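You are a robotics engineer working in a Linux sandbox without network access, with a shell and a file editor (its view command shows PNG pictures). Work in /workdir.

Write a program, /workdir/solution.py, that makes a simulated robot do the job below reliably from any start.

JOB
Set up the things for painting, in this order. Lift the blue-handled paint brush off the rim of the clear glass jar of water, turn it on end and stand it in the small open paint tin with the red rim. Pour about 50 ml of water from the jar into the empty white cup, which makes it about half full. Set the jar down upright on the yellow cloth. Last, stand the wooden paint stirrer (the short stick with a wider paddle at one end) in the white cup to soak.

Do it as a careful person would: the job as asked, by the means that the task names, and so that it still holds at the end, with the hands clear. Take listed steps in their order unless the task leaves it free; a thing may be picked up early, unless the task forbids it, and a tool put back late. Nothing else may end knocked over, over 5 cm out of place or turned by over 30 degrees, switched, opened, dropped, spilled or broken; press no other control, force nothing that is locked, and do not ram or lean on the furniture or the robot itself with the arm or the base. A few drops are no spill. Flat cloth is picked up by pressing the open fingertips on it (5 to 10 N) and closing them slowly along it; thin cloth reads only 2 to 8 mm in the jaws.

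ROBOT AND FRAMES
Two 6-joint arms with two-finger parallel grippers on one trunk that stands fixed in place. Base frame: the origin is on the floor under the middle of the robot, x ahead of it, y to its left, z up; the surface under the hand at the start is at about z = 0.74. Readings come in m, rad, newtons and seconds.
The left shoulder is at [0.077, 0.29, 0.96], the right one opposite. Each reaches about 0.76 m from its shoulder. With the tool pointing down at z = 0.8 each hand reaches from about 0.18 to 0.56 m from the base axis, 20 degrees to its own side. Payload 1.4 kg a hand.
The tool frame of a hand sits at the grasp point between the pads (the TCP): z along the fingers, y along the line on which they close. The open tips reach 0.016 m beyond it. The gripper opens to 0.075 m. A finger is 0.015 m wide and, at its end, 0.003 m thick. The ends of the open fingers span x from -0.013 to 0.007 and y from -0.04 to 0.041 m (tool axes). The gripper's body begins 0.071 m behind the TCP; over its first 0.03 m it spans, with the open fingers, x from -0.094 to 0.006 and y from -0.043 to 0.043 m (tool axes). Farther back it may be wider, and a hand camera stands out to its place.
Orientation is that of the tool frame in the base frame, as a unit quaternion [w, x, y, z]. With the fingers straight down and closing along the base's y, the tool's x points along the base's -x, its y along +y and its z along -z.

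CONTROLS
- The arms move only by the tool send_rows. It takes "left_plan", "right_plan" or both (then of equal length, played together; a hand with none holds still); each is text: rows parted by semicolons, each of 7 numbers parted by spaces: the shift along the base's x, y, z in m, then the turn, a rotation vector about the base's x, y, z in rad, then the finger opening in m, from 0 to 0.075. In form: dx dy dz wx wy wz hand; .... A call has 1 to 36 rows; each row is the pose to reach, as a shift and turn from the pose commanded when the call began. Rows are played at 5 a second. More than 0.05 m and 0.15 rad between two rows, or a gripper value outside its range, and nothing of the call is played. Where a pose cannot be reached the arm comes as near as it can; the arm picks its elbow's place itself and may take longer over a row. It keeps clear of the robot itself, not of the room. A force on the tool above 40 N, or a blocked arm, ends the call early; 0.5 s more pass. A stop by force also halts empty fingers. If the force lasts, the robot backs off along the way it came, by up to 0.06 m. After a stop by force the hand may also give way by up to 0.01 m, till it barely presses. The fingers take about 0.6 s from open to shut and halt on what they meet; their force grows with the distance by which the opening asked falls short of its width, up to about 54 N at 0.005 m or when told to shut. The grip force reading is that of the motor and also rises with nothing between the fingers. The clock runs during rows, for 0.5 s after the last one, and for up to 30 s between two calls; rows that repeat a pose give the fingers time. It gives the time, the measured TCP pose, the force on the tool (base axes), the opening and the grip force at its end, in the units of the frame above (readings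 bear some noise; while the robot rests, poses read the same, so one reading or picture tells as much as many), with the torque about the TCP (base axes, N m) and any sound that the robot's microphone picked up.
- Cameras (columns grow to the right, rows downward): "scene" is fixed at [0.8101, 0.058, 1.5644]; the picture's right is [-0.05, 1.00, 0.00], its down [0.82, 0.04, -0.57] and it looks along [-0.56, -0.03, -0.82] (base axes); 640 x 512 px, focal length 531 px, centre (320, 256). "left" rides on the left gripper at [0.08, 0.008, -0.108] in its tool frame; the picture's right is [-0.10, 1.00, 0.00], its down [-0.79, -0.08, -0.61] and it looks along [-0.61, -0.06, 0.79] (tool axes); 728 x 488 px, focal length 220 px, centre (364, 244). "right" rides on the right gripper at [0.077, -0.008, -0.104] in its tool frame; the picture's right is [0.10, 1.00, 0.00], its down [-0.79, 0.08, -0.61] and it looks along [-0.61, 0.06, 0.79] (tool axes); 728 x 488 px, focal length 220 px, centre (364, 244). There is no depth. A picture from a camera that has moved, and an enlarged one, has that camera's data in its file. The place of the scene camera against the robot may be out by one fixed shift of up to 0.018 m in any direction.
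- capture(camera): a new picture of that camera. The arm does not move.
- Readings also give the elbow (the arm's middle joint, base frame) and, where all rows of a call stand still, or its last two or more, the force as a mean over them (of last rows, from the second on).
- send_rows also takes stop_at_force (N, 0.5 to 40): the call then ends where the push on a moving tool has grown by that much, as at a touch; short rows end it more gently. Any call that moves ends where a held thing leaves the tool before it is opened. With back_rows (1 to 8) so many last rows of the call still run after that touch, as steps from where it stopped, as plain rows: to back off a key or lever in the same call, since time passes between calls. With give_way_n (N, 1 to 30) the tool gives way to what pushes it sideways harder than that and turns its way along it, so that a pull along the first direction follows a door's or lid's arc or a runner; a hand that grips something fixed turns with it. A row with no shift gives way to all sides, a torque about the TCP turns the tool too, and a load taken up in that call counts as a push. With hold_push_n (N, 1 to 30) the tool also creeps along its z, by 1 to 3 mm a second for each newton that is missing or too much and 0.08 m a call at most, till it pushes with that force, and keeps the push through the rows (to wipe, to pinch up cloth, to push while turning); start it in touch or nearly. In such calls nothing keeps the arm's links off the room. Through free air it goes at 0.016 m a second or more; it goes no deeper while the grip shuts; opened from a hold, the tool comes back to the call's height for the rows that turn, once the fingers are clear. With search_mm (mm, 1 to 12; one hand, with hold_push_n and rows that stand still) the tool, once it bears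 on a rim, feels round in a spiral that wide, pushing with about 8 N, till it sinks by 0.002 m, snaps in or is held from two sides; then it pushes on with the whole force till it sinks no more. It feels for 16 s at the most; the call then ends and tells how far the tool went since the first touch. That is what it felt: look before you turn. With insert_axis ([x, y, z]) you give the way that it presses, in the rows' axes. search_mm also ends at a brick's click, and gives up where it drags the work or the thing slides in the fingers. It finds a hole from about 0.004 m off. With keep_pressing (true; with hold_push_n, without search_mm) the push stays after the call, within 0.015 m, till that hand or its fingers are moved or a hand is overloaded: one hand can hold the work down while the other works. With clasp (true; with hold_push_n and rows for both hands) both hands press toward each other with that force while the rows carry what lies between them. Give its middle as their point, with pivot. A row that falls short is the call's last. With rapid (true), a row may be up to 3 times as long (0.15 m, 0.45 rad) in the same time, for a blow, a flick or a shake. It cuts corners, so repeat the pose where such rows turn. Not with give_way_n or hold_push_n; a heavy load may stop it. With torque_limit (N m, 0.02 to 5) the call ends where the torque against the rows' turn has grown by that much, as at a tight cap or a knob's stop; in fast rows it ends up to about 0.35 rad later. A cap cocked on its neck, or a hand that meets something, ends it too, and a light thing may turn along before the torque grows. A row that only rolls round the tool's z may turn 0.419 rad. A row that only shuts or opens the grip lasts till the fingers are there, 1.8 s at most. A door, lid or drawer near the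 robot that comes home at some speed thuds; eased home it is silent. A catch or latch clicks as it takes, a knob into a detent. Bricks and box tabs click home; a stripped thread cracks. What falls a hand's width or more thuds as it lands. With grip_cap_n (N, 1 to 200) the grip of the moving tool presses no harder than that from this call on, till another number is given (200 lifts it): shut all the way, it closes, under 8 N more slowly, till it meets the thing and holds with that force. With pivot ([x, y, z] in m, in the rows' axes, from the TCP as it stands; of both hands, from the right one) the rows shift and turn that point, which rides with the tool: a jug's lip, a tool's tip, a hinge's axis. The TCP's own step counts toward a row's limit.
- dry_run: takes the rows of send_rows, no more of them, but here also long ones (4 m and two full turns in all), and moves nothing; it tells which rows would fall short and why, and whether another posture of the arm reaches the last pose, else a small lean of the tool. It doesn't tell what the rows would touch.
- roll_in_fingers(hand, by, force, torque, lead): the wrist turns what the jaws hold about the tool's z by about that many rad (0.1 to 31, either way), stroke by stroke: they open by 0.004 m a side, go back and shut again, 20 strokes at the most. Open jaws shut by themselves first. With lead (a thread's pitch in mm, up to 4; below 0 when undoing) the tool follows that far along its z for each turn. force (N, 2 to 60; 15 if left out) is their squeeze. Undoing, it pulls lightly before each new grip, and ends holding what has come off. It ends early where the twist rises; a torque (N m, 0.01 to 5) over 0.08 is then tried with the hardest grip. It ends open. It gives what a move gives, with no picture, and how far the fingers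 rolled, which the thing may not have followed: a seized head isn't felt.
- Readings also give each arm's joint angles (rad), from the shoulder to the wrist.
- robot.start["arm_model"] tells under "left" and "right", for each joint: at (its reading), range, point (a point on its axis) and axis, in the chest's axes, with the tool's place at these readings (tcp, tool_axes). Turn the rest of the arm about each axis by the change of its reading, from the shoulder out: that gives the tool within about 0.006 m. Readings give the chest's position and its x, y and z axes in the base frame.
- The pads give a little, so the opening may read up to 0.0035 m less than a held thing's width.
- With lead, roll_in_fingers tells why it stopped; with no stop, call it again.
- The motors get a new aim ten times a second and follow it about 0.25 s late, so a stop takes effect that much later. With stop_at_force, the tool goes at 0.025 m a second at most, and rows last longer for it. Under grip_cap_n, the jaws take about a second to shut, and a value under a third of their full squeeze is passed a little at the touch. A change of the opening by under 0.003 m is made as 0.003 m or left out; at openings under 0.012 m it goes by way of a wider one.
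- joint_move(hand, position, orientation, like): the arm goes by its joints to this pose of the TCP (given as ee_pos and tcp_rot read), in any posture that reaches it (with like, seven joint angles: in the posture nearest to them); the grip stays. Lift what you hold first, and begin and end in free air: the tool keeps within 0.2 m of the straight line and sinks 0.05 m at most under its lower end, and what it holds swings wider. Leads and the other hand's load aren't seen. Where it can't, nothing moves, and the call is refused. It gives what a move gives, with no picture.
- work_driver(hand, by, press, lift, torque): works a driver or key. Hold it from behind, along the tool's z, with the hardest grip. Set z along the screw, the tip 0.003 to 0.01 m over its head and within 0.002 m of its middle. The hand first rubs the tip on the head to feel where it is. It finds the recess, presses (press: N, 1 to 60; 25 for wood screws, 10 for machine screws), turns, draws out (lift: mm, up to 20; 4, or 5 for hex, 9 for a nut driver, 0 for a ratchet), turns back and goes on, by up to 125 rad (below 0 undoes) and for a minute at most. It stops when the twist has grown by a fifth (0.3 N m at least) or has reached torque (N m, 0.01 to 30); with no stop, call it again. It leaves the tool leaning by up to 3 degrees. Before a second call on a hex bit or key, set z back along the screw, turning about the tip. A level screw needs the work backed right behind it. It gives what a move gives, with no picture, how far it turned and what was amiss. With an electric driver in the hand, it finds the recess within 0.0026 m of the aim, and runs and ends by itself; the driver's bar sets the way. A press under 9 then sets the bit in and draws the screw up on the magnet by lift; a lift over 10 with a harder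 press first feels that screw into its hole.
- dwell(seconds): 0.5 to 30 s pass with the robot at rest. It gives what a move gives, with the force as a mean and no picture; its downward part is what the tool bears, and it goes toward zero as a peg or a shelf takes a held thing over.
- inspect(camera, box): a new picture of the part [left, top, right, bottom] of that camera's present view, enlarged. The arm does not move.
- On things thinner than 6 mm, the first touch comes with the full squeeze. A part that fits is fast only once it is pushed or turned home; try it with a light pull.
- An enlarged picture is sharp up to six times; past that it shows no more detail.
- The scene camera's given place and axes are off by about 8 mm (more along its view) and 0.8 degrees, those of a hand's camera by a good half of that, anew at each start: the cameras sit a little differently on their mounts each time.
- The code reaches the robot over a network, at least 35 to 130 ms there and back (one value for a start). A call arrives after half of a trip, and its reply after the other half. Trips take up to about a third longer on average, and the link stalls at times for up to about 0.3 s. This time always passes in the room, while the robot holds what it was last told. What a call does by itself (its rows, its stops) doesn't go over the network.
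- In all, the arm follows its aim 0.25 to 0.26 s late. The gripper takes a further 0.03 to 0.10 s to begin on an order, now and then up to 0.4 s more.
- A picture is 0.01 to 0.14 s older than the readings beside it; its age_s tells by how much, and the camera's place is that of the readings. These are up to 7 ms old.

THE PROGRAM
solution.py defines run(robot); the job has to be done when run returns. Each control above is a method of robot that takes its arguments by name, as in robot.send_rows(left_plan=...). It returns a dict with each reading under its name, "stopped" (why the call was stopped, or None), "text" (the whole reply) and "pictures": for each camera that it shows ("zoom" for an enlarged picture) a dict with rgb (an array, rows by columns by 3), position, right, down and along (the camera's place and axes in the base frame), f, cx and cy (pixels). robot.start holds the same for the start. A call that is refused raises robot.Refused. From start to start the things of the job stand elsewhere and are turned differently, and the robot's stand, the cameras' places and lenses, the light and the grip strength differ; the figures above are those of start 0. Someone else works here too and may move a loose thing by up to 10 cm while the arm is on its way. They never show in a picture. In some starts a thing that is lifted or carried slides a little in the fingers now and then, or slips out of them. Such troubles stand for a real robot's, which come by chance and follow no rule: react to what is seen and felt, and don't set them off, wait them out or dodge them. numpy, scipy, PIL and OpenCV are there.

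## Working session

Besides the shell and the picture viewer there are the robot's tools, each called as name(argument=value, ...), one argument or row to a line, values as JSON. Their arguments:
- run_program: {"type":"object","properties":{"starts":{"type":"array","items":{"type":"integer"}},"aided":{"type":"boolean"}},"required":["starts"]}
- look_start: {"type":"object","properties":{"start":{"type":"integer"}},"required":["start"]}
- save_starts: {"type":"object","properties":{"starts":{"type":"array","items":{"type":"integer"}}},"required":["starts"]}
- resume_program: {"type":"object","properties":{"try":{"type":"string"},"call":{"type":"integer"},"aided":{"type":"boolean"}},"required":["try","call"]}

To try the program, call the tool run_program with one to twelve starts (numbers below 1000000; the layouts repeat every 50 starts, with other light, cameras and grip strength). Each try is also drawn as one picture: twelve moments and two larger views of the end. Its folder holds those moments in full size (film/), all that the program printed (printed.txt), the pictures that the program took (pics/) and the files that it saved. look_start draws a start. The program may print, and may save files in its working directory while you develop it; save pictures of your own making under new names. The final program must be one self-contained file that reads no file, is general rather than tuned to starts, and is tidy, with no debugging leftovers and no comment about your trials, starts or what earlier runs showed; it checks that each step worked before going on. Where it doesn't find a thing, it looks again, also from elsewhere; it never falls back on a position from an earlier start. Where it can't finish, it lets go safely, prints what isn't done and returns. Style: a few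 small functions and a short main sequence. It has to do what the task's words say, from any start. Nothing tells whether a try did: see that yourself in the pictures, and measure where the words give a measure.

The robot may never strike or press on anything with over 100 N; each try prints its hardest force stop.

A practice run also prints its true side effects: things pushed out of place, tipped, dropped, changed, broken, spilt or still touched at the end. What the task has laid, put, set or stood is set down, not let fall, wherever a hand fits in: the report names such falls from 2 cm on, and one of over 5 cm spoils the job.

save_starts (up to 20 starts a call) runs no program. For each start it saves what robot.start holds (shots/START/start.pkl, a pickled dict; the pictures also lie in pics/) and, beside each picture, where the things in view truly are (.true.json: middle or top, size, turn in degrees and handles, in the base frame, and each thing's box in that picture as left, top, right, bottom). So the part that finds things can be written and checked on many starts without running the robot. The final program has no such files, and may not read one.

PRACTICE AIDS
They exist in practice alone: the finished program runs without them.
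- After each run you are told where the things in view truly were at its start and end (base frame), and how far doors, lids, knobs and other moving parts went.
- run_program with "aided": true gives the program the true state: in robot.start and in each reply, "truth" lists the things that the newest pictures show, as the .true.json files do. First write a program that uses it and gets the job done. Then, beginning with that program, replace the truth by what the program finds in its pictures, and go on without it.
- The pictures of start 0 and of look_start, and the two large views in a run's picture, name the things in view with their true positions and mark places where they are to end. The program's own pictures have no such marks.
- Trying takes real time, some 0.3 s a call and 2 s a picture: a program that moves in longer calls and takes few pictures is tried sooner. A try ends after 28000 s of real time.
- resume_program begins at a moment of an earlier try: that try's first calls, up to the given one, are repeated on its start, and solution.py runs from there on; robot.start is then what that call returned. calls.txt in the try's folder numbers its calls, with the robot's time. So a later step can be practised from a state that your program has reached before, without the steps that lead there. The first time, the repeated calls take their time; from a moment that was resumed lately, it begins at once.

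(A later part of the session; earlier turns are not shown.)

View /workdir/dev/m0.png

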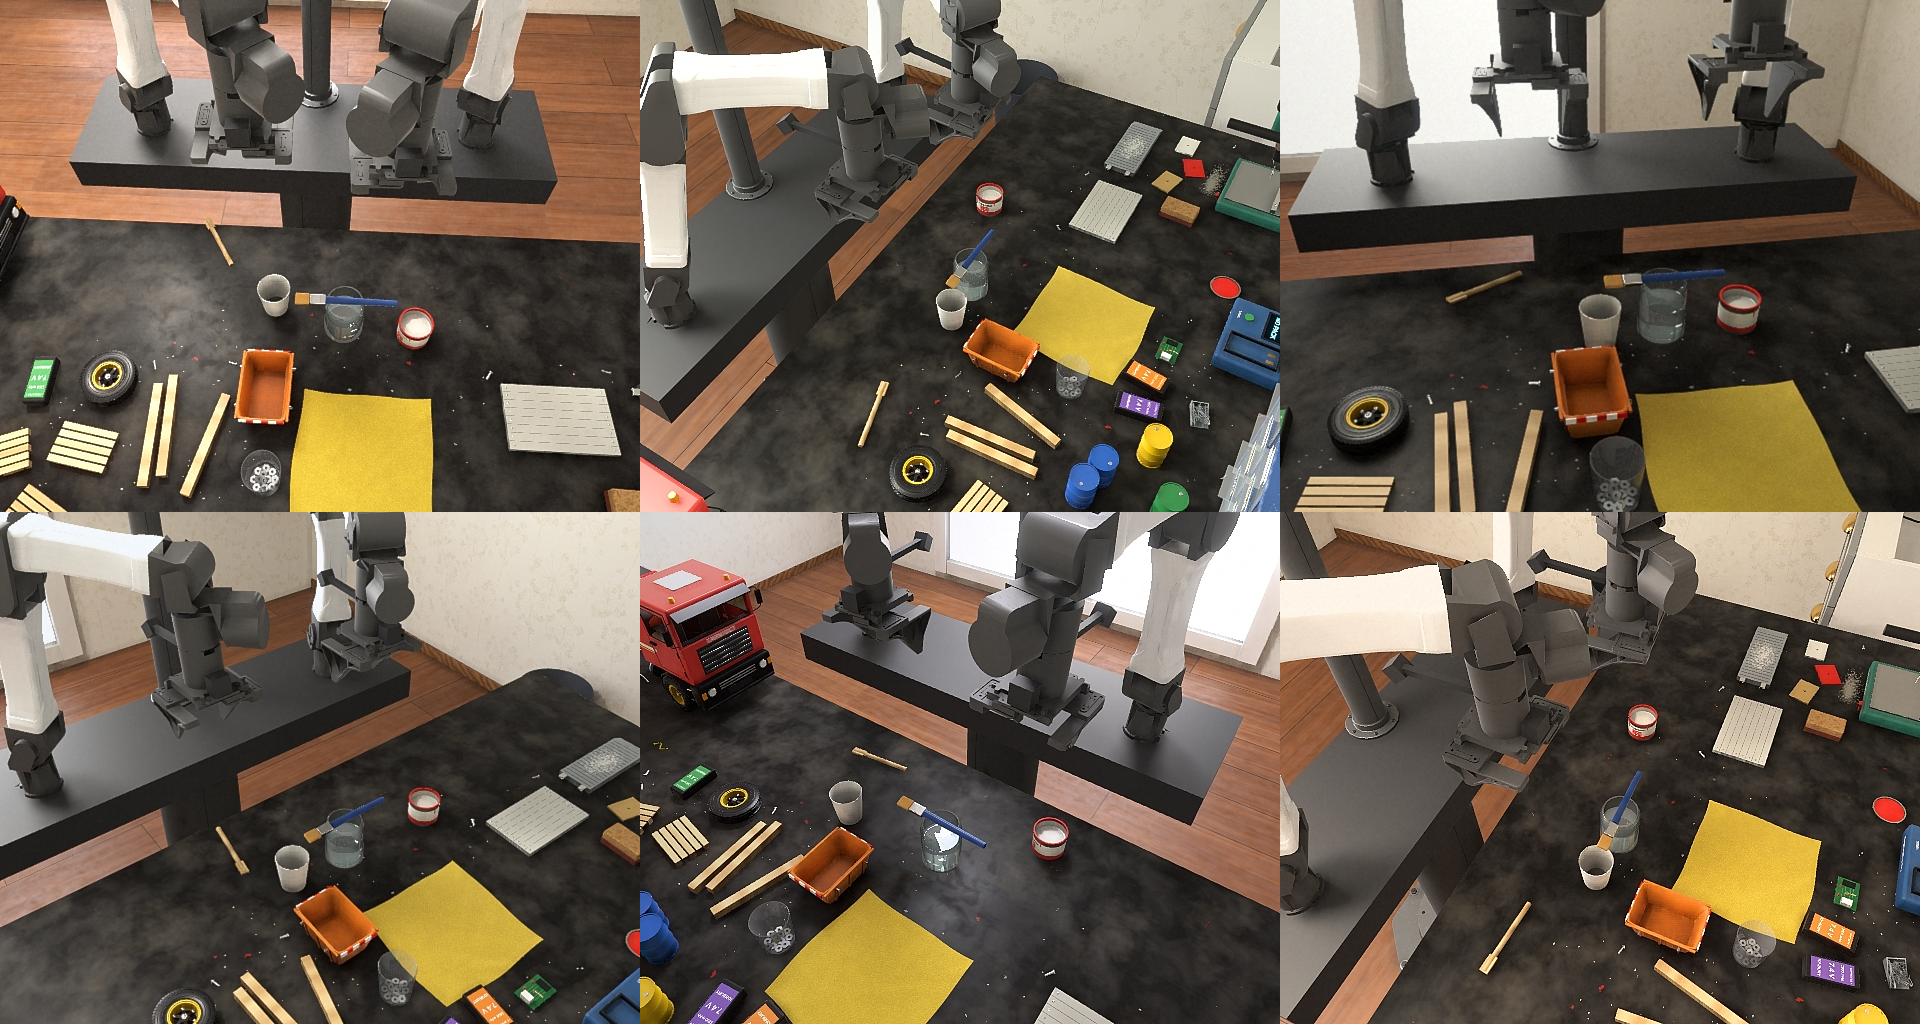

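View /workdir/dev/m1.png

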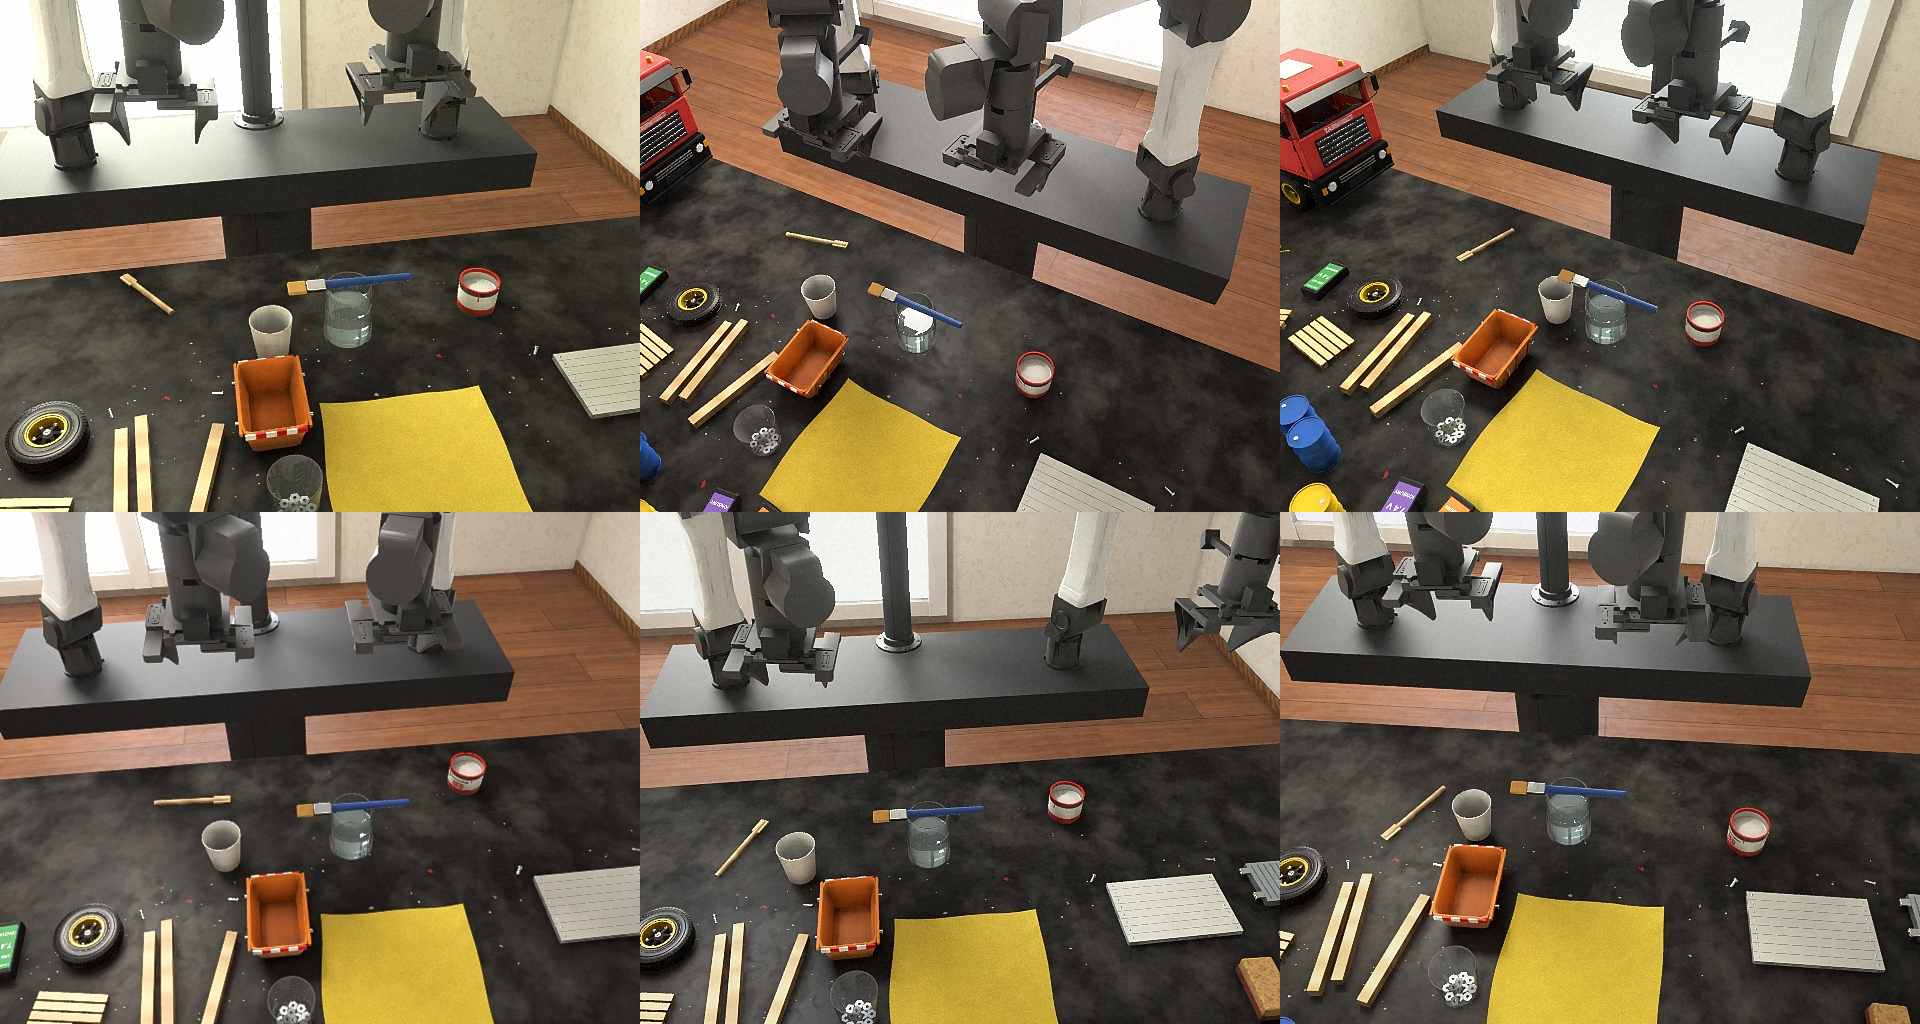

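```bash
cd /workdir; cat > solution.py <<'E'
import numpy as np, pickle, time
def proj(p,X):
    d=np.array(X)-p['position']; z=d@p['along']
    return p['cx']+p['f']*(d@p['right'])/z, p['cy']+p['f']*(d@p['down'])/z
def run(robot):
    s=robot.start
    print([m for m in dir(robot) if not m.startswith('_')])
    print(s.keys())
    T={t['name']:t for t in (s['truth'] if isinstance(s['truth'],list) else s['truth']['things'])}
    print(s['truth'])
    p=s['pictures']['scene']
    for n in ['water jar','paint pot','mixing cup','paint stirrer']:
        u,v=proj(p,T[n]['centre'])
        t=time.time()
        r=robot.inspect(camera='scene',box=[int(u-60),int(v-48),int(u+60),int(v+48)])
        print(time.time()-t, r.keys(), r['text'], {k:(v if k!='rgb' else v.shape) for k,v in r['pictures']['zoom'].items()})
    t=time.time()
    r=robot.send_rows(left_plan='0.03 0 -0.03 0 0 0 0.075; 0.06 0 -0.06 0 0 0 0.075; 0.09 0 -0.09 0 0 0 0.075')
    print(time.time()-t, r['text'], list(r['pictures']))
    r=robot.capture(camera='left')
    print(r['text'], list(r['pictures']))
    r=robot.inspect(camera='left',box=[244,164,484,324])
    print(r['text'], {k:(v if k!='rgb' else v.shape) for k,v in r['pictures']['zoom'].items()})
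    r=robot.dry_run(left_plan='0.1 0 0 0 -1.2 0 0.075; 0.5 0 0 0 -1.2 0 0.075')
    print(r)
    r=robot.dwell(seconds=1)
    print(r['text'])
E
```

```text
(no output)
```

run_program(
  starts=[0],
  aided=true,
)

```text
start 0: the program ran to its end; ended at 3 s after 9 calls; force stops 0; side effects: none; picture: runs/003_start0/film.png
truly, at the start (base frame, m): paint brush middle [0.406, 0.071, 0.83], turned -90.0 degrees; paint pot middle [0.415, 0.186, 0.763], turned 24.0 degrees; water jar middle [0.405, 0.07, 0.782], turned -90.0 degrees; mixing cup middle [0.372, -0.047, 0.77], turned 180.0 degrees; yellow duster middle [0.623, 0.106, 0.74], its own corners [[0.523, 0.21, 0.741], [0.517, 0.012, 0.741], [0.716, 0.006, 0.742], [0.722, 0.203, 0.741]], 100% lying open; paint stirrer middle [0.242, -0.168, 0.744], turned -148.0 degrees; model skip middle [0.53, -0.045, 0.763], turned 0.0 degrees; spare wheel middle [0.52, -0.295, 0.751], turned -90.0 degrees; model timber middle [0.585, -0.188, 0.747], turned -85.0 degrees; model timber middle [0.61, -0.125, 0.747], turned -104.0 degrees; model timber middle [0.6, -0.21, 0.747], turned -86.0 degrees
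truly, at the end (base frame, m): paint brush middle [0.406, 0.071, 0.83], turned -90.0 degrees; paint pot middle [0.415, 0.186, 0.763], turned 24.0 degrees; water jar middle [0.405, 0.07, 0.782], turned -90.0 degrees; mixing cup middle [0.372, -0.047, 0.77], turned 180.0 degrees; yellow duster middle [0.623, 0.106, 0.74], its own corners [[0.523, 0.21, 0.741], [0.517, 0.012, 0.741], [0.716, 0.006, 0.742], [0.722, 0.203, 0.741]], 100% lying open; paint stirrer middle [0.242, -0.168, 0.744], turned -148.0 degrees; model skip middle [0.53, -0.045, 0.763], turned 0.0 degrees; cup of nuts middle [0.655, -0.035, 0.77], turned -90.0 degrees; spare floor panel middle [0.545, 0.4, 0.744], turned -90.0 degrees; model timber middle [0.61, -0.125, 0.747], turned -104.0 degrees; model timber middle [0.585, -0.188, 0.747], turned -85.0 degrees; orange battery middle [0.76, 0.04, 0.75], turned -96.0 degrees; stray screw middle [0.464, 0.493, 0.742], turned -111.0 degrees; tail light board middle [0.775, 0.12, 0.747], turned -90.0 degrees; spare wheel middle [0.52, -0.295, 0.751], turned -90.0 degrees; model timber middle [0.6, -0.21, 0.747], turned -86.0 degrees
742, 'own_corners': [[0.523, 0.21, 0.741], [0.517, 0.012, 0.741], [0.716, 0.006, 0.742], [0.722, 0.203, 0.741]], 'lies_open': 1.0}, {'name': 'paint stirrer', 'centre': [0.242, -0.168, 0.744], 'size': [0.122, 0.014, 0.008], 'yaw': -148.0, 'tilt': 0, 'foot_top_z': [0.74, 0.748]}, {'name': 'model skip', 'centre': [0.53, -0.045, 0.763], 'size': [0.108, 0.086, 0.046], 'yaw': 0.0, 'tilt': 0, 'foot_top_z': [0.74, 0.786]}, {'name': 'cup of nuts', 'centre': [0.655, -0.035, 0.77], 'size': [0.054, 0.053, 0.06], 'yaw': -90.0, 'tilt': 0, 'foot_top_z': [0.74, 0.8]}, {'name': 'spare floor panel', 'centre': [0.545, 0.4, 0.744], 'size': [0.16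, 0.1, 0.008], 'yaw': -90.0, 'tilt': 0, 'foot_top_z': [0.74, 0.748]}, {'name': 'model timber', 'centre': [0.61, -0.125, 0.747], 'size': [0.014, 0.15, 0.014], 'yaw': -104.0, 'tilt': 0, 'foot_top_z': [0.74, 0.754]}, {'name': 'model timber', 'centre': [0.585, -0.188, 0.747], 'size': [0.014, 0.15, 0.014], 'yaw': -85.0, 'tilt': 0, 'foot_top_z': [0.74, 0.754]}, {'name': 'orange battery', 'centre': [0.76, 0.04, 0.75], 'size': [0.035, 0.075, 0.02], 'yaw': -96.0, 'tilt': 0, 'foot_top_z': [0.74, 0.76]}, {'name': 'stray screw', 'centre': [0.464, 0.493, 0.742], 'size': [0.014, 0.005, 0.005], 'yaw': -111.0, 'tilt': 30, 'foot_top_z': [0.738, 0.746]}, {'name': 'tail light board', 'centre': [0.775, 0.12, 0.747], 'size': [0.05, 0.034, 0.014], 'yaw': -90.0, 'tilt': 0, 'foot_top_z': [0.74, 0.754]}, {'name': 'spare wheel', 'centre': [0.52, -0.295, 0.751], 'size': [0.086, 0.086, 0.022], 'yaw': -90.0, 'tilt': 0, 'foot_top_z': [0.74, 0.762]}, {'name': 'model timber', 'centre': [0.6, -0.21, 0.747], 'size': [0.014, 0.15, 0.014], 'yaw': -86.0, 'tilt': 0, 'foot_top_z': [0.74, 0.754]}], 'pictures': {}}
clock: 3.3
left_ee_pos: [0.3917, 0.1313, 0.9241]
left_tcp_rot: [-0.006, 0.002, 1.0, 0.004]
left_wrist_force: [-3.2, 1.3, -0.6]
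left_mean force: [-3.38, 1.0, -0.2]
left_torque: [0.02, 0.03, 0.07]
left_width: 0.075
left_grasp_force: 0.0
left_joint angles: [0.424, 0.576, 0.0, 1.306, 1.276, 1.574, 0.421]
left_elbow: [0.2091, 0.233, 1.181]
right_ee_pos: [0.2611, -0.0781, 1.0116]
right_tcp_rot: [0.0, -0.002, 1.0, 0.004]
right_wrist_force: [0.2, 0.1, -0.3]
right_mean force: [-0.16, 0.0, -0.18]
right_torque: [0.01, -0.02, 0.0]
right_width: 0.075
right_grasp_force: 0.2
right_joint angles: [0.735, 0.229, 0.0, 1.445, 1.464, 1.566, 0.731]
right_elbow: [0.119, -0.2471, 1.217]
chest position: [0.0001, -0.0, 0.9599]
chest axes: [[1.0, 0.0, 0.0], [0.0, 1.0, 0.0], [0.0, 0.0, 1.0]]
```

```bash
cd /workdir; ls -R runs/003_start0 | head -60; cat runs/003_start0/calls.txt; cut -c1-420 runs/003_start0/printed.txt | grep -v "^left_\|^right_\|^chest"; cat runs/003_start0/pics/001*.json
```

```text
runs/003_start0:
calls.txt
film
film.png
pics
printed.txt
solution.py

runs/003_start0/film:
00_0s.png
01_0s.png
02_0s.png
03_0s.png
04_0s.png
05_0s.png
06_3s.png
07_3s.png
08_3s.png
09_3s.png
10_3s.png
11_3s.png

runs/003_start0/pics:
000_left.json
000_left.png
000_right.json
000_right.png
000_scene.json
000_scene.png
001_zoom.json
001_zoom.png
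002_zoom.json
002_zoom.png
003_zoom.json
003_zoom.png
004_zoom.json
004_zoom.png
006_left.json
006_left.png
007_zoom.json
007_zoom.png
1 0.1 s inspect
2 0.2 s inspect
3 0.2 s inspect
4 0.3 s inspect
5 1.5 s send_rows
6 1.6 s capture
7 1.7 s inspect
8 1.8 s dry_run
9 3.3 s dwell
['Refused', 'start']
dict_keys(['stopped', 'text', 'clock', 'left_ee_pos', 'left_tcp_rot', 'left_wrist_force', 'left_torque', 'left_width', 'left_grasp_force', 'left_joint angles', 'left_elbow', 'right_ee_pos', 'right_tcp_rot', 'right_wrist_force', 'right_torque', 'right_width', 'right_grasp_force', 'right_joint angles', 'right_elbow', 'chest position', 'chest axes', 'truth', 'pictures', 'arm_model'])
[{'name': 'paint brush', 'centre': [0.406, 0.071, 0.83], 'size': [0.158, 0.018, 0.012], 'yaw': -90.0, 'tilt': 15, 'foot_top_z': [0.821, 0.84]}, {'name': 'paint pot', 'centre': [0.415, 0.186, 0.763], 'size': [0.054, 0.053, 0.045], 'yaw': 24.0, 'tilt': 0, 'foot_top_z': [0.74, 0.785]}, {'name': 'water jar', 'centre': [0.405, 0.07, 0.782], 'size': [0.064, 0.064, 0.085], 'yaw': -90.0, 'tilt': 0, 'foot_top_z': [0.74, 0.825
1.3140544891357422 dict_keys(['stopped', 'text', '5.33 times; it has an f, cx and cy of its own', 'truth', 'pictures']) 5.33 times; it has an f, cx and cy of its own {'position': array([0.8101, 0.058 , 1.5644]), 'right': array([-0.0492,  0.9988,  0.    ]), 'down': array([ 0.8238,  0.0406, -0.5655]), 'along': array([-0.5648, -0.0278, -0.8248]), 'f': 2833.6, 'cx': 218.7, 'cy': -96.0, 'age_s': 0.087, 'rgb': (512, 640, 3
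0.8723151683807373 dict_keys(['stopped', 'text', '5.33 times; it has an f, cx and cy of its own', 'truth', 'pictures']) 5.33 times; it has an f, cx and cy of its own {'position': array([0.8101, 0.058 , 1.5644]), 'right': array([-0.0492,  0.9988,  0.    ]), 'down': array([ 0.8238,  0.0406, -0.5655]), 'along': array([-0.5648, -0.0278, -0.8248]), 'f': 2833.6, 'cx': -149.3, 'cy': -170.7, 'age_s': 0.1, 'rgb': (512, 640, 3
0.811288595199585 dict_keys(['stopped', 'text', '5.33 times; it has an f, cx and cy of its own', 'truth', 'pictures']) 5.33 times; it has an f, cx and cy of its own {'position': array([0.8101, 0.058 , 1.5644]), 'right': array([-0.0492,  0.9988,  0.    ]), 'down': array([ 0.8238,  0.0406, -0.5655]), 'along': array([-0.5648, -0.0278, -0.8248]), 'f': 2833.6, 'cx': 581.3, 'cy': -5.3, 'age_s': 0.103, 'rgb': (512, 640, 3)}
0.7590460777282715 dict_keys(['stopped', 'text', '5.33 times; it has an f, cx and cy of its own', 'truth', 'pictures']) 5.33 times; it has an f, cx and cy of its own {'position': array([0.8101, 0.058 , 1.5644]), 'right': array([-0.0492,  0.9988,  0.    ]), 'down': array([ 0.8238,  0.0406, -0.5655]), 'along': array([-0.5648, -0.0278, -0.8248]), 'f': 2833.6, 'cx': 880.0, 'cy': 298.7, 'age_s': 0.126, 'rgb': (512, 640, 3
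1.328493595123291 clock: 1.5
left joints allow a turn about the tool's z of: [2.618, -1.571]
taken ['left']
3.03 times; it has an f, cx and cy of its own {'position': array([0.3128, 0.1386, 1.0326]), 'right': array([0.1029, 0.9947, 0.0072]), 'down': array([ 0.7941, -0.0866,  0.6015]), 'along': array([ 0.5989, -0.0562, -0.7988]), 'f': 668.9, 'cx': 364.0, 'cy': 244.0, 'age_s': 0.029, 'rgb': (488, 728, 3)}
{'stopped': None, 'text': 'left hand would fall short: row 2 (row 2: the arm is stretched; short by 0.125 m and 0.0 rad; no clear posture reaches the last pose from here)', 'left hand would fall short': 'row 2 (row 2: the arm is stretched; short by 0.125 m and 0.0 rad; no clear posture reaches the last pose from here)', 'truth': [{'name': 'paint brush', 'centre': [0.406, 0.071, 0.83], 'size': [0.158, 0.018, 0.012], '
clock: 3.3
{"position": [0.8101, 0.058, 1.5644], "right": [-0.0492, 0.9988, 0.0], "down": [0.8238, 0.0406, -0.5655], "along": [-0.5648, -0.0278, -0.8248], "f": 2833.6, "cx": 218.7, "cy": -96.0, "age_s": 0.087}
```

```bash
cd /workdir; python3 -c "
import cv2,numpy as np
ims=[cv2.imread(f'runs/003_start0/pics/00{s}_zoom.png') for s in range(1,5)]
cv2.imwrite(f'dev/m0.png',np.vstack([np.hstack(ims[:2]),np.hstack(ims[2:])]))
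ims=[cv2.imread(f'runs/003_start0/pics/{s}.png') for s in ['006_left','007_zoom']]
cv2.imwrite(f'dev/m1.png',np.hstack(ims))
"
```

```text
(no output)
```

View /workdir/dev/m0.png

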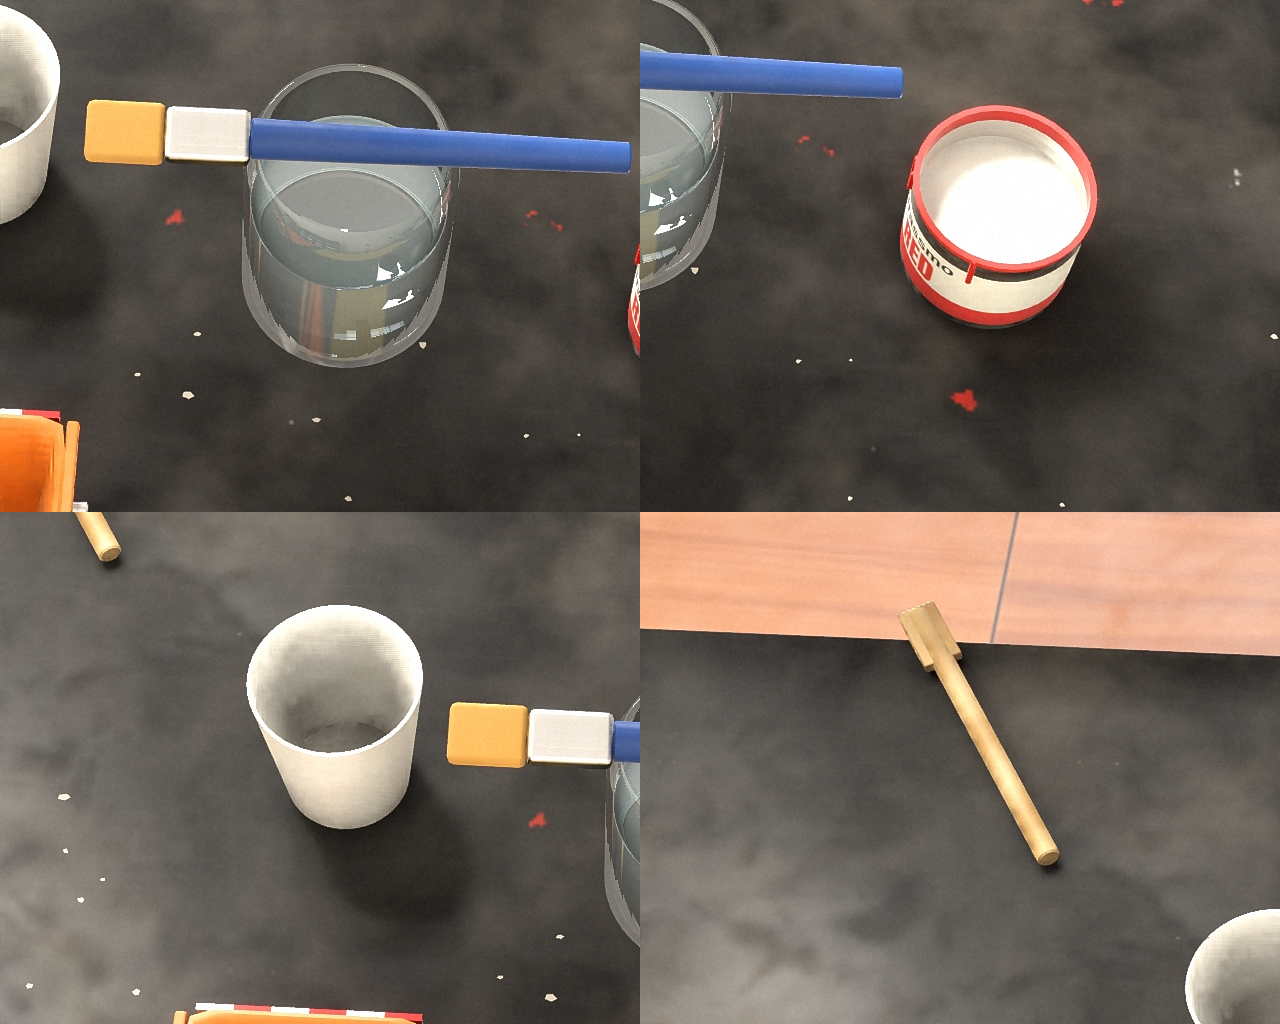

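View /workdir/dev/m1.png

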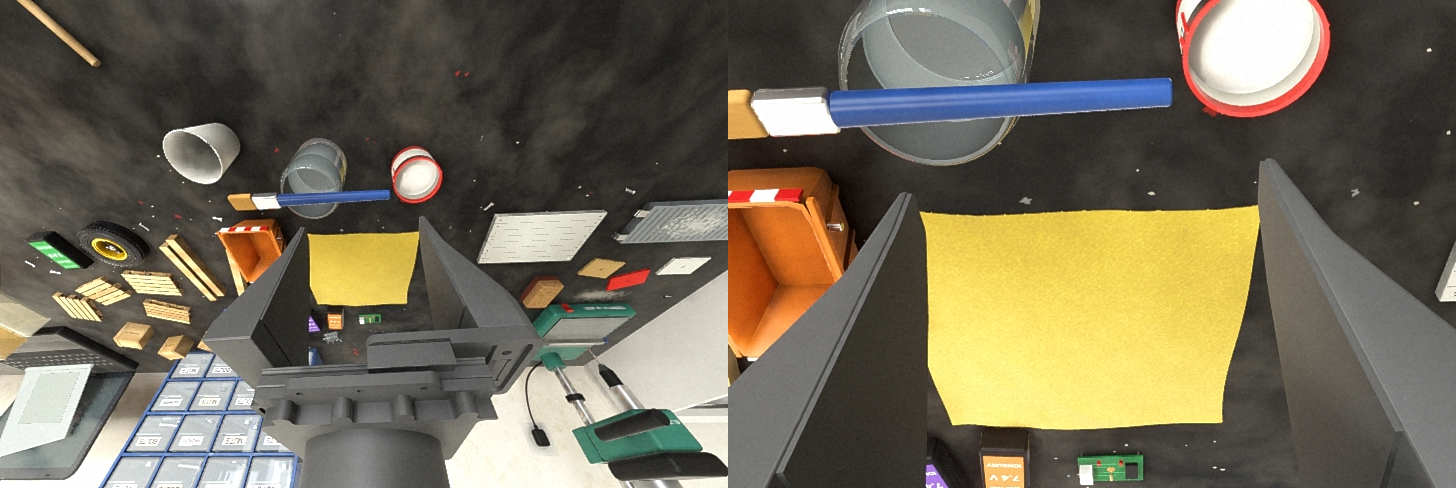

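```bash
cd /workdir; cat > dev/k0.py <<'E'
import pickle,numpy as np
from scipy.spatial.transform import Rotation as Ro
np.set_printoptions(precision=4,suppress=True,linewidth=160)
def zero(m):
    # bring model to q=0
    P=np.array(m['point']);A=np.array(m['axis']);q=np.array(m['at'])
    t=np.array(m['tcp']);R=np.array(m['tool_axes']).T
    for j in range(7):
        if j==2: continue
        r=Ro.from_rotvec(-q[j]*A[j]/np.linalg.norm(A[j])).as_matrix()
        P[j+1:]=(P[j+1:]-P[j])@r.T+P[j]; A[j+1:]=A[j+1:]@r.T; t=r@(t-P[j])+P[j]; R=r@R
    return P,A,t,R
for s in [0,10,29]:
    d=pickle.load(open(f'shots/{s}/start.pkl','rb'))
    print(d['chest position'],d['chest axes'])
    for h in ['left','right']:
        P,A,t,R=zero(d['arm_model'][h]); print(s,h); print(np.hstack([P,A])); print(t); print(R)
        if s: break
for s in range(40):
    d=pickle.load(open(f'shots/{s}/start.pkl','rb'))
    o=[]
    for h in ['left','right']:
        p=d['pictures'][h]; q=d[h+'_tcp_rot']; R=Ro.from_quat([*q[1:],q[0]]).as_matrix()
        o+=list(R.T@(p['position']-d[h+'_ee_pos']))+list(R.T@p['along'])+[p['f']]
    if s<8: print(s,np.array(o),d['pictures']['scene']['f'],d['chest position'])
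E
python3 dev/k0.py
```

```text
[0.0001, -0.0, 0.9599] [[1.0, -0.0002, 0.0], [0.0002, 1.0, 0.0], [0.0, 0.0, 1.0]]
0 left
[[ 0.06    0.3    -0.0409  0.      0.     -1.    ]
 [ 0.0799  0.3     0.     -0.0001  1.      0.    ]
 [ 0.0799  0.3     0.      0.      0.      0.    ]
 [ 0.08    0.3     0.264  -0.0001  1.      0.    ]
 [ 0.02    0.2999  0.5091 -0.0001  1.      0.    ]
 [-0.0195  0.3     0.5831 -1.     -0.0001  0.    ]
 [ 0.02    0.2647  0.583  -0.0002  1.     -0.    ]]
[0.0641 0.1337 0.5831]
[[ 1.     -0.      0.0002]
 [ 0.0001 -0.     -1.    ]
 [ 0.      1.      0.    ]]
0 right
[[ 0.06   -0.3    -0.0409  0.      0.      1.    ]
 [ 0.08   -0.3    -0.      0.0001  1.      0.    ]
 [ 0.08   -0.3    -0.      0.      0.      0.    ]
 [ 0.08   -0.3     0.264   0.0001  1.     -0.    ]
 [ 0.02   -0.3     0.5091  0.0001  1.     -0.    ]
 [-0.0194 -0.3     0.5831  1.     -0.0001 -0.0001]
 [ 0.0201 -0.2647  0.5831  0.0001  1.     -0.0001]]
[ 0.0641 -0.1336  0.5831]
[[ 1.     -0.0002  0.0001]
 [-0.     -0.0001  1.    ]
 [-0.0002 -1.     -0.0001]]
[-0.0001, 0.0, 0.9602] [[1.0, -0.0002, 0.0], [0.0002, 1.0, 0.0], [0.0, 0.0, 1.0]]
10 left
[[ 0.06    0.3    -0.0409  0.      0.     -1.    ]
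 [ 0.08    0.2999 -0.      0.0001  1.      0.    ]
 [ 0.08    0.2999 -0.      0.      0.      0.    ]
 [ 0.08    0.2999  0.264   0.0001  1.      0.    ]
 [ 0.02    0.3     0.5089  0.0001  1.      0.    ]
 [-0.0196  0.3     0.5829 -0.9999  0.0001 -0.    ]
 [ 0.0199  0.2647  0.5829  0.0002  1.     -0.    ]]
[0.0639 0.1336 0.583 ]
[[ 1.     -0.     -0.0002]
 [-0.0001  0.     -1.    ]
 [ 0.      1.      0.    ]]
[-0.0, -0.0, 0.96] [[1.0, 0.0004, 0.0], [-0.0004, 1.0, 0.0], [0.0, 0.0, 1.0]]
29 left
[[ 0.06    0.3    -0.0409  0.      0.     -1.    ]
 [ 0.08    0.2999  0.      0.      1.      0.    ]
 [ 0.08    0.2999  0.      0.      0.      0.    ]
 [ 0.08    0.3     0.264   0.      1.     -0.    ]
 [ 0.0201  0.3     0.509   0.      1.     -0.    ]
 [-0.0195  0.3001  0.583  -1.      0.     -0.0001]
 [ 0.02    0.2648  0.5829 -0.0001  1.      0.    ]]
[0.064  0.1338 0.5829]
[[ 1.     -0.      0.0001]
 [ 0.0001 -0.     -1.    ]
 [ 0.      1.     -0.    ]]
0 [  0.0797   0.0081  -0.1076  -0.6082  -0.0621   0.7913 220.5      0.078   -0.0077  -0.1056  -0.6096   0.0562   0.7907 220.5   ] 531.3 [0.0001, -0.0, 0.9599]
1 [  0.0802   0.0078  -0.1074  -0.6093  -0.0582   0.7909 220.5      0.0807  -0.0076  -0.1089  -0.6095   0.0603   0.7905 220.5   ] 703.4 [-0.0002, -0.0, 0.9599]
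2 [  0.0795   0.0084  -0.1075  -0.609   -0.0608   0.7909 220.5      0.08    -0.0072  -0.109   -0.6086   0.0595   0.7913 220.5   ] 621.2 [-0.0, 0.0, 0.9599]
3 [  0.08     0.0079  -0.1079  -0.6089  -0.0611   0.7909 220.5      0.0807  -0.0082  -0.1085  -0.6099   0.0597   0.7902 220.5   ] 703.4 [-0.0, 0.0, 0.96]
4 [  0.0794   0.008   -0.1072  -0.6095  -0.0589   0.7906 220.5      0.08    -0.007   -0.1085  -0.6095   0.0589   0.7905 220.5   ] 533.0 [-0.0, -0.0002, 0.96]
5 [  0.0797   0.0074  -0.1076  -0.6103  -0.0586   0.79   220.5      0.0794  -0.0075  -0.1088  -0.6093   0.0591   0.7908 220.5   ] 558.4 [-0.0, -0.0001, 0.96]
6 [  0.0795   0.0077  -0.1074  -0.6099  -0.0592   0.7903 220.5      0.0795  -0.0073  -0.1091  -0.6093   0.0601   0.7906 220.5   ] 637.2 [-0.0, 0.0001, 0.96]
7 [  0.0798   0.0077  -0.1077  -0.6101  -0.0585   0.7902 220.5      0.0799  -0.0073  -0.1086  -0.6096   0.0608   0.7904 220.5   ] 560.4 [-0.0, -0.0001, 0.9601]
```

```bash
cd /workdir; cat > dev/base.py <<'E'
import numpy as np, pickle, time
import cv2
from scipy.spatial.transform import Rotation as Rot

SIDE = {'left': -1.0, 'right': 1.0}
Q_LO = np.array([-2.58, -1.53, 0.035, -1.535, -1.535, -2.059])
Q_HI = np.array([3.01, 2.05, 3.05, 1.535, 1.535, 2.059])
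WRIST_TO_TCP = np.array([0.044, 0.0, 0.1663])
def rx(a): c,s=np.cos(a),np.sin(a); return np.array([[1,0,0],[0,c,-s],[0,s,c]])
def ry(a): c,s=np.cos(a),np.sin(a); return np.array([[c,0,s],[0,1,0],[-s,0,c]])
def rz(a): c,s=np.cos(a),np.sin(a); return np.array([[c,-s,0],[s,c,0],[0,0,1]])
def qmine(hand, q7):
    s=SIDE[hand]; return np.array([s*q7[0],q7[1],q7[3],q7[4],s*(q7[5]-np.pi/2),s*q7[6]])
def chain(hand,q):
    b=np.array([0.06,-0.3*SIDE[hand],0.96]); R0=rz(q[0])
    S=b+R0@[0.02,0,0]; R1=R0@ry(q[1]); E=S+R1@[0,0,0.264]
    R2=R1@ry(q[2]); P=E+R2@[-0.06,0,0.245]; R3=R2@ry(q[3]); W=P+R3@[0,0,0.074]
    R4=R3@rx(q[4]); R=R4@rz(q[5])
    return [b,S,E,P,W,W],[R0,R1,R2,R3,R4,R]
def fk(hand,q):
    P,R=chain(hand,q); return P[-1]+R[-1]@WRIST_TO_TCP,R[-1]
def ik(hand,p,R):
    W=p-R@WRIST_TO_TCP-[0.06,-0.3*SIDE[hand],0.96]
    psi=np.arctan2(W[1],W[0]); M=rz(-psi)@R
    beta=-np.arcsin(np.clip(M[1,2],-1,1)); a3=np.arctan2(M[0,2],M[2,2])
    if a3<-1: a3+=2*np.pi
    gam=np.arctan2(M[1,0],M[1,1])
    r=np.hypot(W[0],W[1])-0.02-0.074*np.sin(a3); z=W[2]-0.074*np.cos(a3)
    l1,l2=0.264,np.hypot(0.06,0.245); d=np.hypot(r,z)
    c=(d*d-l1*l1-l2*l2)/(2*l1*l2)
    if abs(c)>1: return None
    e=np.arccos(c); a1=np.arctan2(r,z)-np.arctan2(l2*np.sin(e),l1+l2*c)
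    q2=e+np.arctan2(0.06,0.245)
    return np.array([psi,a1,q2,a3-a1-q2,beta,gam])
def margin(q):
    return -1 if q is None else min((q-Q_LO).min(),(Q_HI-q).min())
def quat_R(q): return Rot.from_quat([q[1],q[2],q[3],q[0]]).as_matrix()
def tool(az,down,roll=0):
    """tool pointing toward azimuth az, `down` below level, camera underneath at roll 0"""
    return rz(np.radians(az))@ry(np.radians(90+down))@rz(np.radians(roll))
class Arm:
    def __init__(s,robot,hand,state):
        s.robot,s.hand,s.st=robot,hand,state; s.w=0.075
    def pose(s):
        r=s.st['r']; return np.array(r[s.hand+'_ee_pos']),quat_R(r[s.hand+'_tcp_rot'])
    def q(s): return qmine(s.hand,s.st['r'][s.hand+'_joint angles'])
    def play(s,poses,w=None,**kw):
        p0,R0=s.pose()
        if w is not None: s.w=w
        for i in range(0,len(poses),36):
            rows=['%.5f %.5f %.5f %.5f %.5f %.5f %.4f'%(*(p-p0),*Rot.from_matrix(R@R0.T).as_rotvec(),s.w) for p,R in poses[i:i+36]]
            r=s.robot.send_rows(**{s.hand+'_plan':';'.join(rows)},**kw); s.st['r']=r
            if r['stopped']: print('STOP',r['stopped']); break
            p0,R0=poses[min(i+35,len(poses)-1)]
        return r
    def goq(s,q,step=0.035,turn=0.11,**kw):
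        q0=ik(s.hand,*s.pose())
        ps=[fk(s.hand,q0+(q-q0)*t) for t in np.linspace(0,1,21)]
        n=max(max(np.linalg.norm(a[0]-b[0])/step,Rot.from_matrix(a[1]@b[1].T).magnitude()/turn) for a,b in zip(ps,ps[1:]))*20
        n=int(n)+1
        return s.play([fk(s.hand,q0+(q-q0)*t) for t in np.linspace(0,1,n+1)[1:]]+[fk(s.hand,q)],**kw)
    def line(s,p,R=None,step=0.03,turn=0.11,hold=1,**kw):
        p0,R0=s.pose(); R=R0 if R is None else R; p=np.array(p,float)
        rv=Rot.from_matrix(R@R0.T).as_rotvec()
        n=int(max(np.linalg.norm(p-p0)/step,np.linalg.norm(rv)/turn))+1
        return s.play([(p0+(p-p0)*t,Rot.from_rotvec(rv*t).as_matrix()@R0) for t in list(np.linspace(0,1,n+1)[1:])+[1]*hold],**kw)
def proj(p,X):
    d=np.array(X)-p['position']; z=d@p['along']
    return np.stack([p['cx']+p['f']*(d@p['right'])/z, p['cy']+p['f']*(d@p['down'])/z],-1)
def truth(r): return {t['name']:t for t in r['truth']}
E
cat > dev/t1.py <<'E'
from base import *
np.set_printoptions(precision=4,suppress=True,linewidth=160)
for s in [0,10,29]:
    d=pickle.load(open(f'../shots/{s}/start.pkl','rb'))
    for h in SIDE:
        q=qmine(h,d[h+'_joint angles']); p,R=fk(h,q); R1=quat_R(d[h+'_tcp_rot'])
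        print(p-d[h+'_ee_pos'],Rot.from_matrix(R@R1.T).as_rotvec(),ik(h,np.array(d[h+'_ee_pos']),R1)-q)
print(tool(0,90))
E
cd dev; python3 t1.py
cat > e_cal.py <<'E'
def run(robot):
    st={'r':robot.start}
    A={h:Arm(robot,h,st) for h in SIDE}
    log=[]
    rng=np.random.default_rng(1)
    park={h:ik(h,np.array([0.22,-0.33*SIDE[h],1.08]),tool(0,65)) for h in SIDE}
    sp=robot.start['pictures']['scene']
    for h in SIDE: A[h].goq(park[h])
    log.append(('scene',dict(st['r']),robot.capture(camera='scene')['pictures']['scene']))
    for h in SIDE:
        s=SIDE[h]; n=0
        while n<28:
            p=np.array([rng.uniform(0.3,0.58),-s*rng.uniform(-0.1,0.3),rng.uniform(0.91,1.0)])
            R=tool(rng.uniform(-120,120),rng.uniform(40,90),rng.uniform(-180,180))
            q=ik(h,p,R)
            if margin(q)<0.1 or (R@[-0.61,0,0.79])[2]>-0.4 or q[2]<0.6: continue
            cam=p+R@[0.08,0,-0.108]; al=R@[-0.61,0,0.79]; hit=cam+al*(0.74-cam[2])/al[2]
            if not(0.3<hit[0]<0.75 and abs(hit[1])<0.35): continue
            q0=A[h].q()
            if min(fk(h,q0+(q-q0)*t)[0][2] for t in np.linspace(0,1,15))<0.9: continue
            A[h].goq(q); n+=1
            r=dict(st['r']); r['cmd']=q
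            log.append((h,r,robot.capture(camera=h)['pictures'][h]))
            print(h,np.round(q,2),np.round(1000*(A[h].pose()[0]-p),1),np.round(np.degrees(A[h].q()-q),2),r[h+'_wrist_force'])
        A[h].goq(park[h])
    pickle.dump((truth(robot.start),log),open('log.pkl','wb'))
E
cat base.py e_cal.py > ../solution.py
```

```text
[ 0.0002  0.0005 -0.0001] [0.0012 0.0013 0.001 ] [-0.0015 -0.0012  0.0009 -0.0014  0.0003 -0.0006]
[-0.0002  0.0003 -0.0002] [-0.002   0.0005  0.    ] [-0.0016 -0.0016  0.0009 -0.0011 -0.0012 -0.0016]
[-0.      0.0001  0.    ] [-0.0006  0.0009 -0.001 ] [-0.0002 -0.0011  0.0012 -0.0011 -0.0001 -0.0012]
[-0.0002 -0.0001  0.0004] [ 0.0016 -0.002   0.001 ] [ 0.0001  0.0029 -0.0018  0.0014  0.0004  0.0011]
[-0.0001  0.0002 -0.0003] [0.0005 0.0017 0.001 ] [-0.0009 -0.0004 -0.0012 -0.     -0.0007  0.0001]
[-0.0002 -0.0002 -0.0002] [-0.0006  0.0016  0.    ] [ 0.0006 -0.0004 -0.0008 -0.0006  0.0001  0.0006]
[[-1.  0.  0.]
 [ 0.  1.  0.]
 [-0.  0. -1.]]
```

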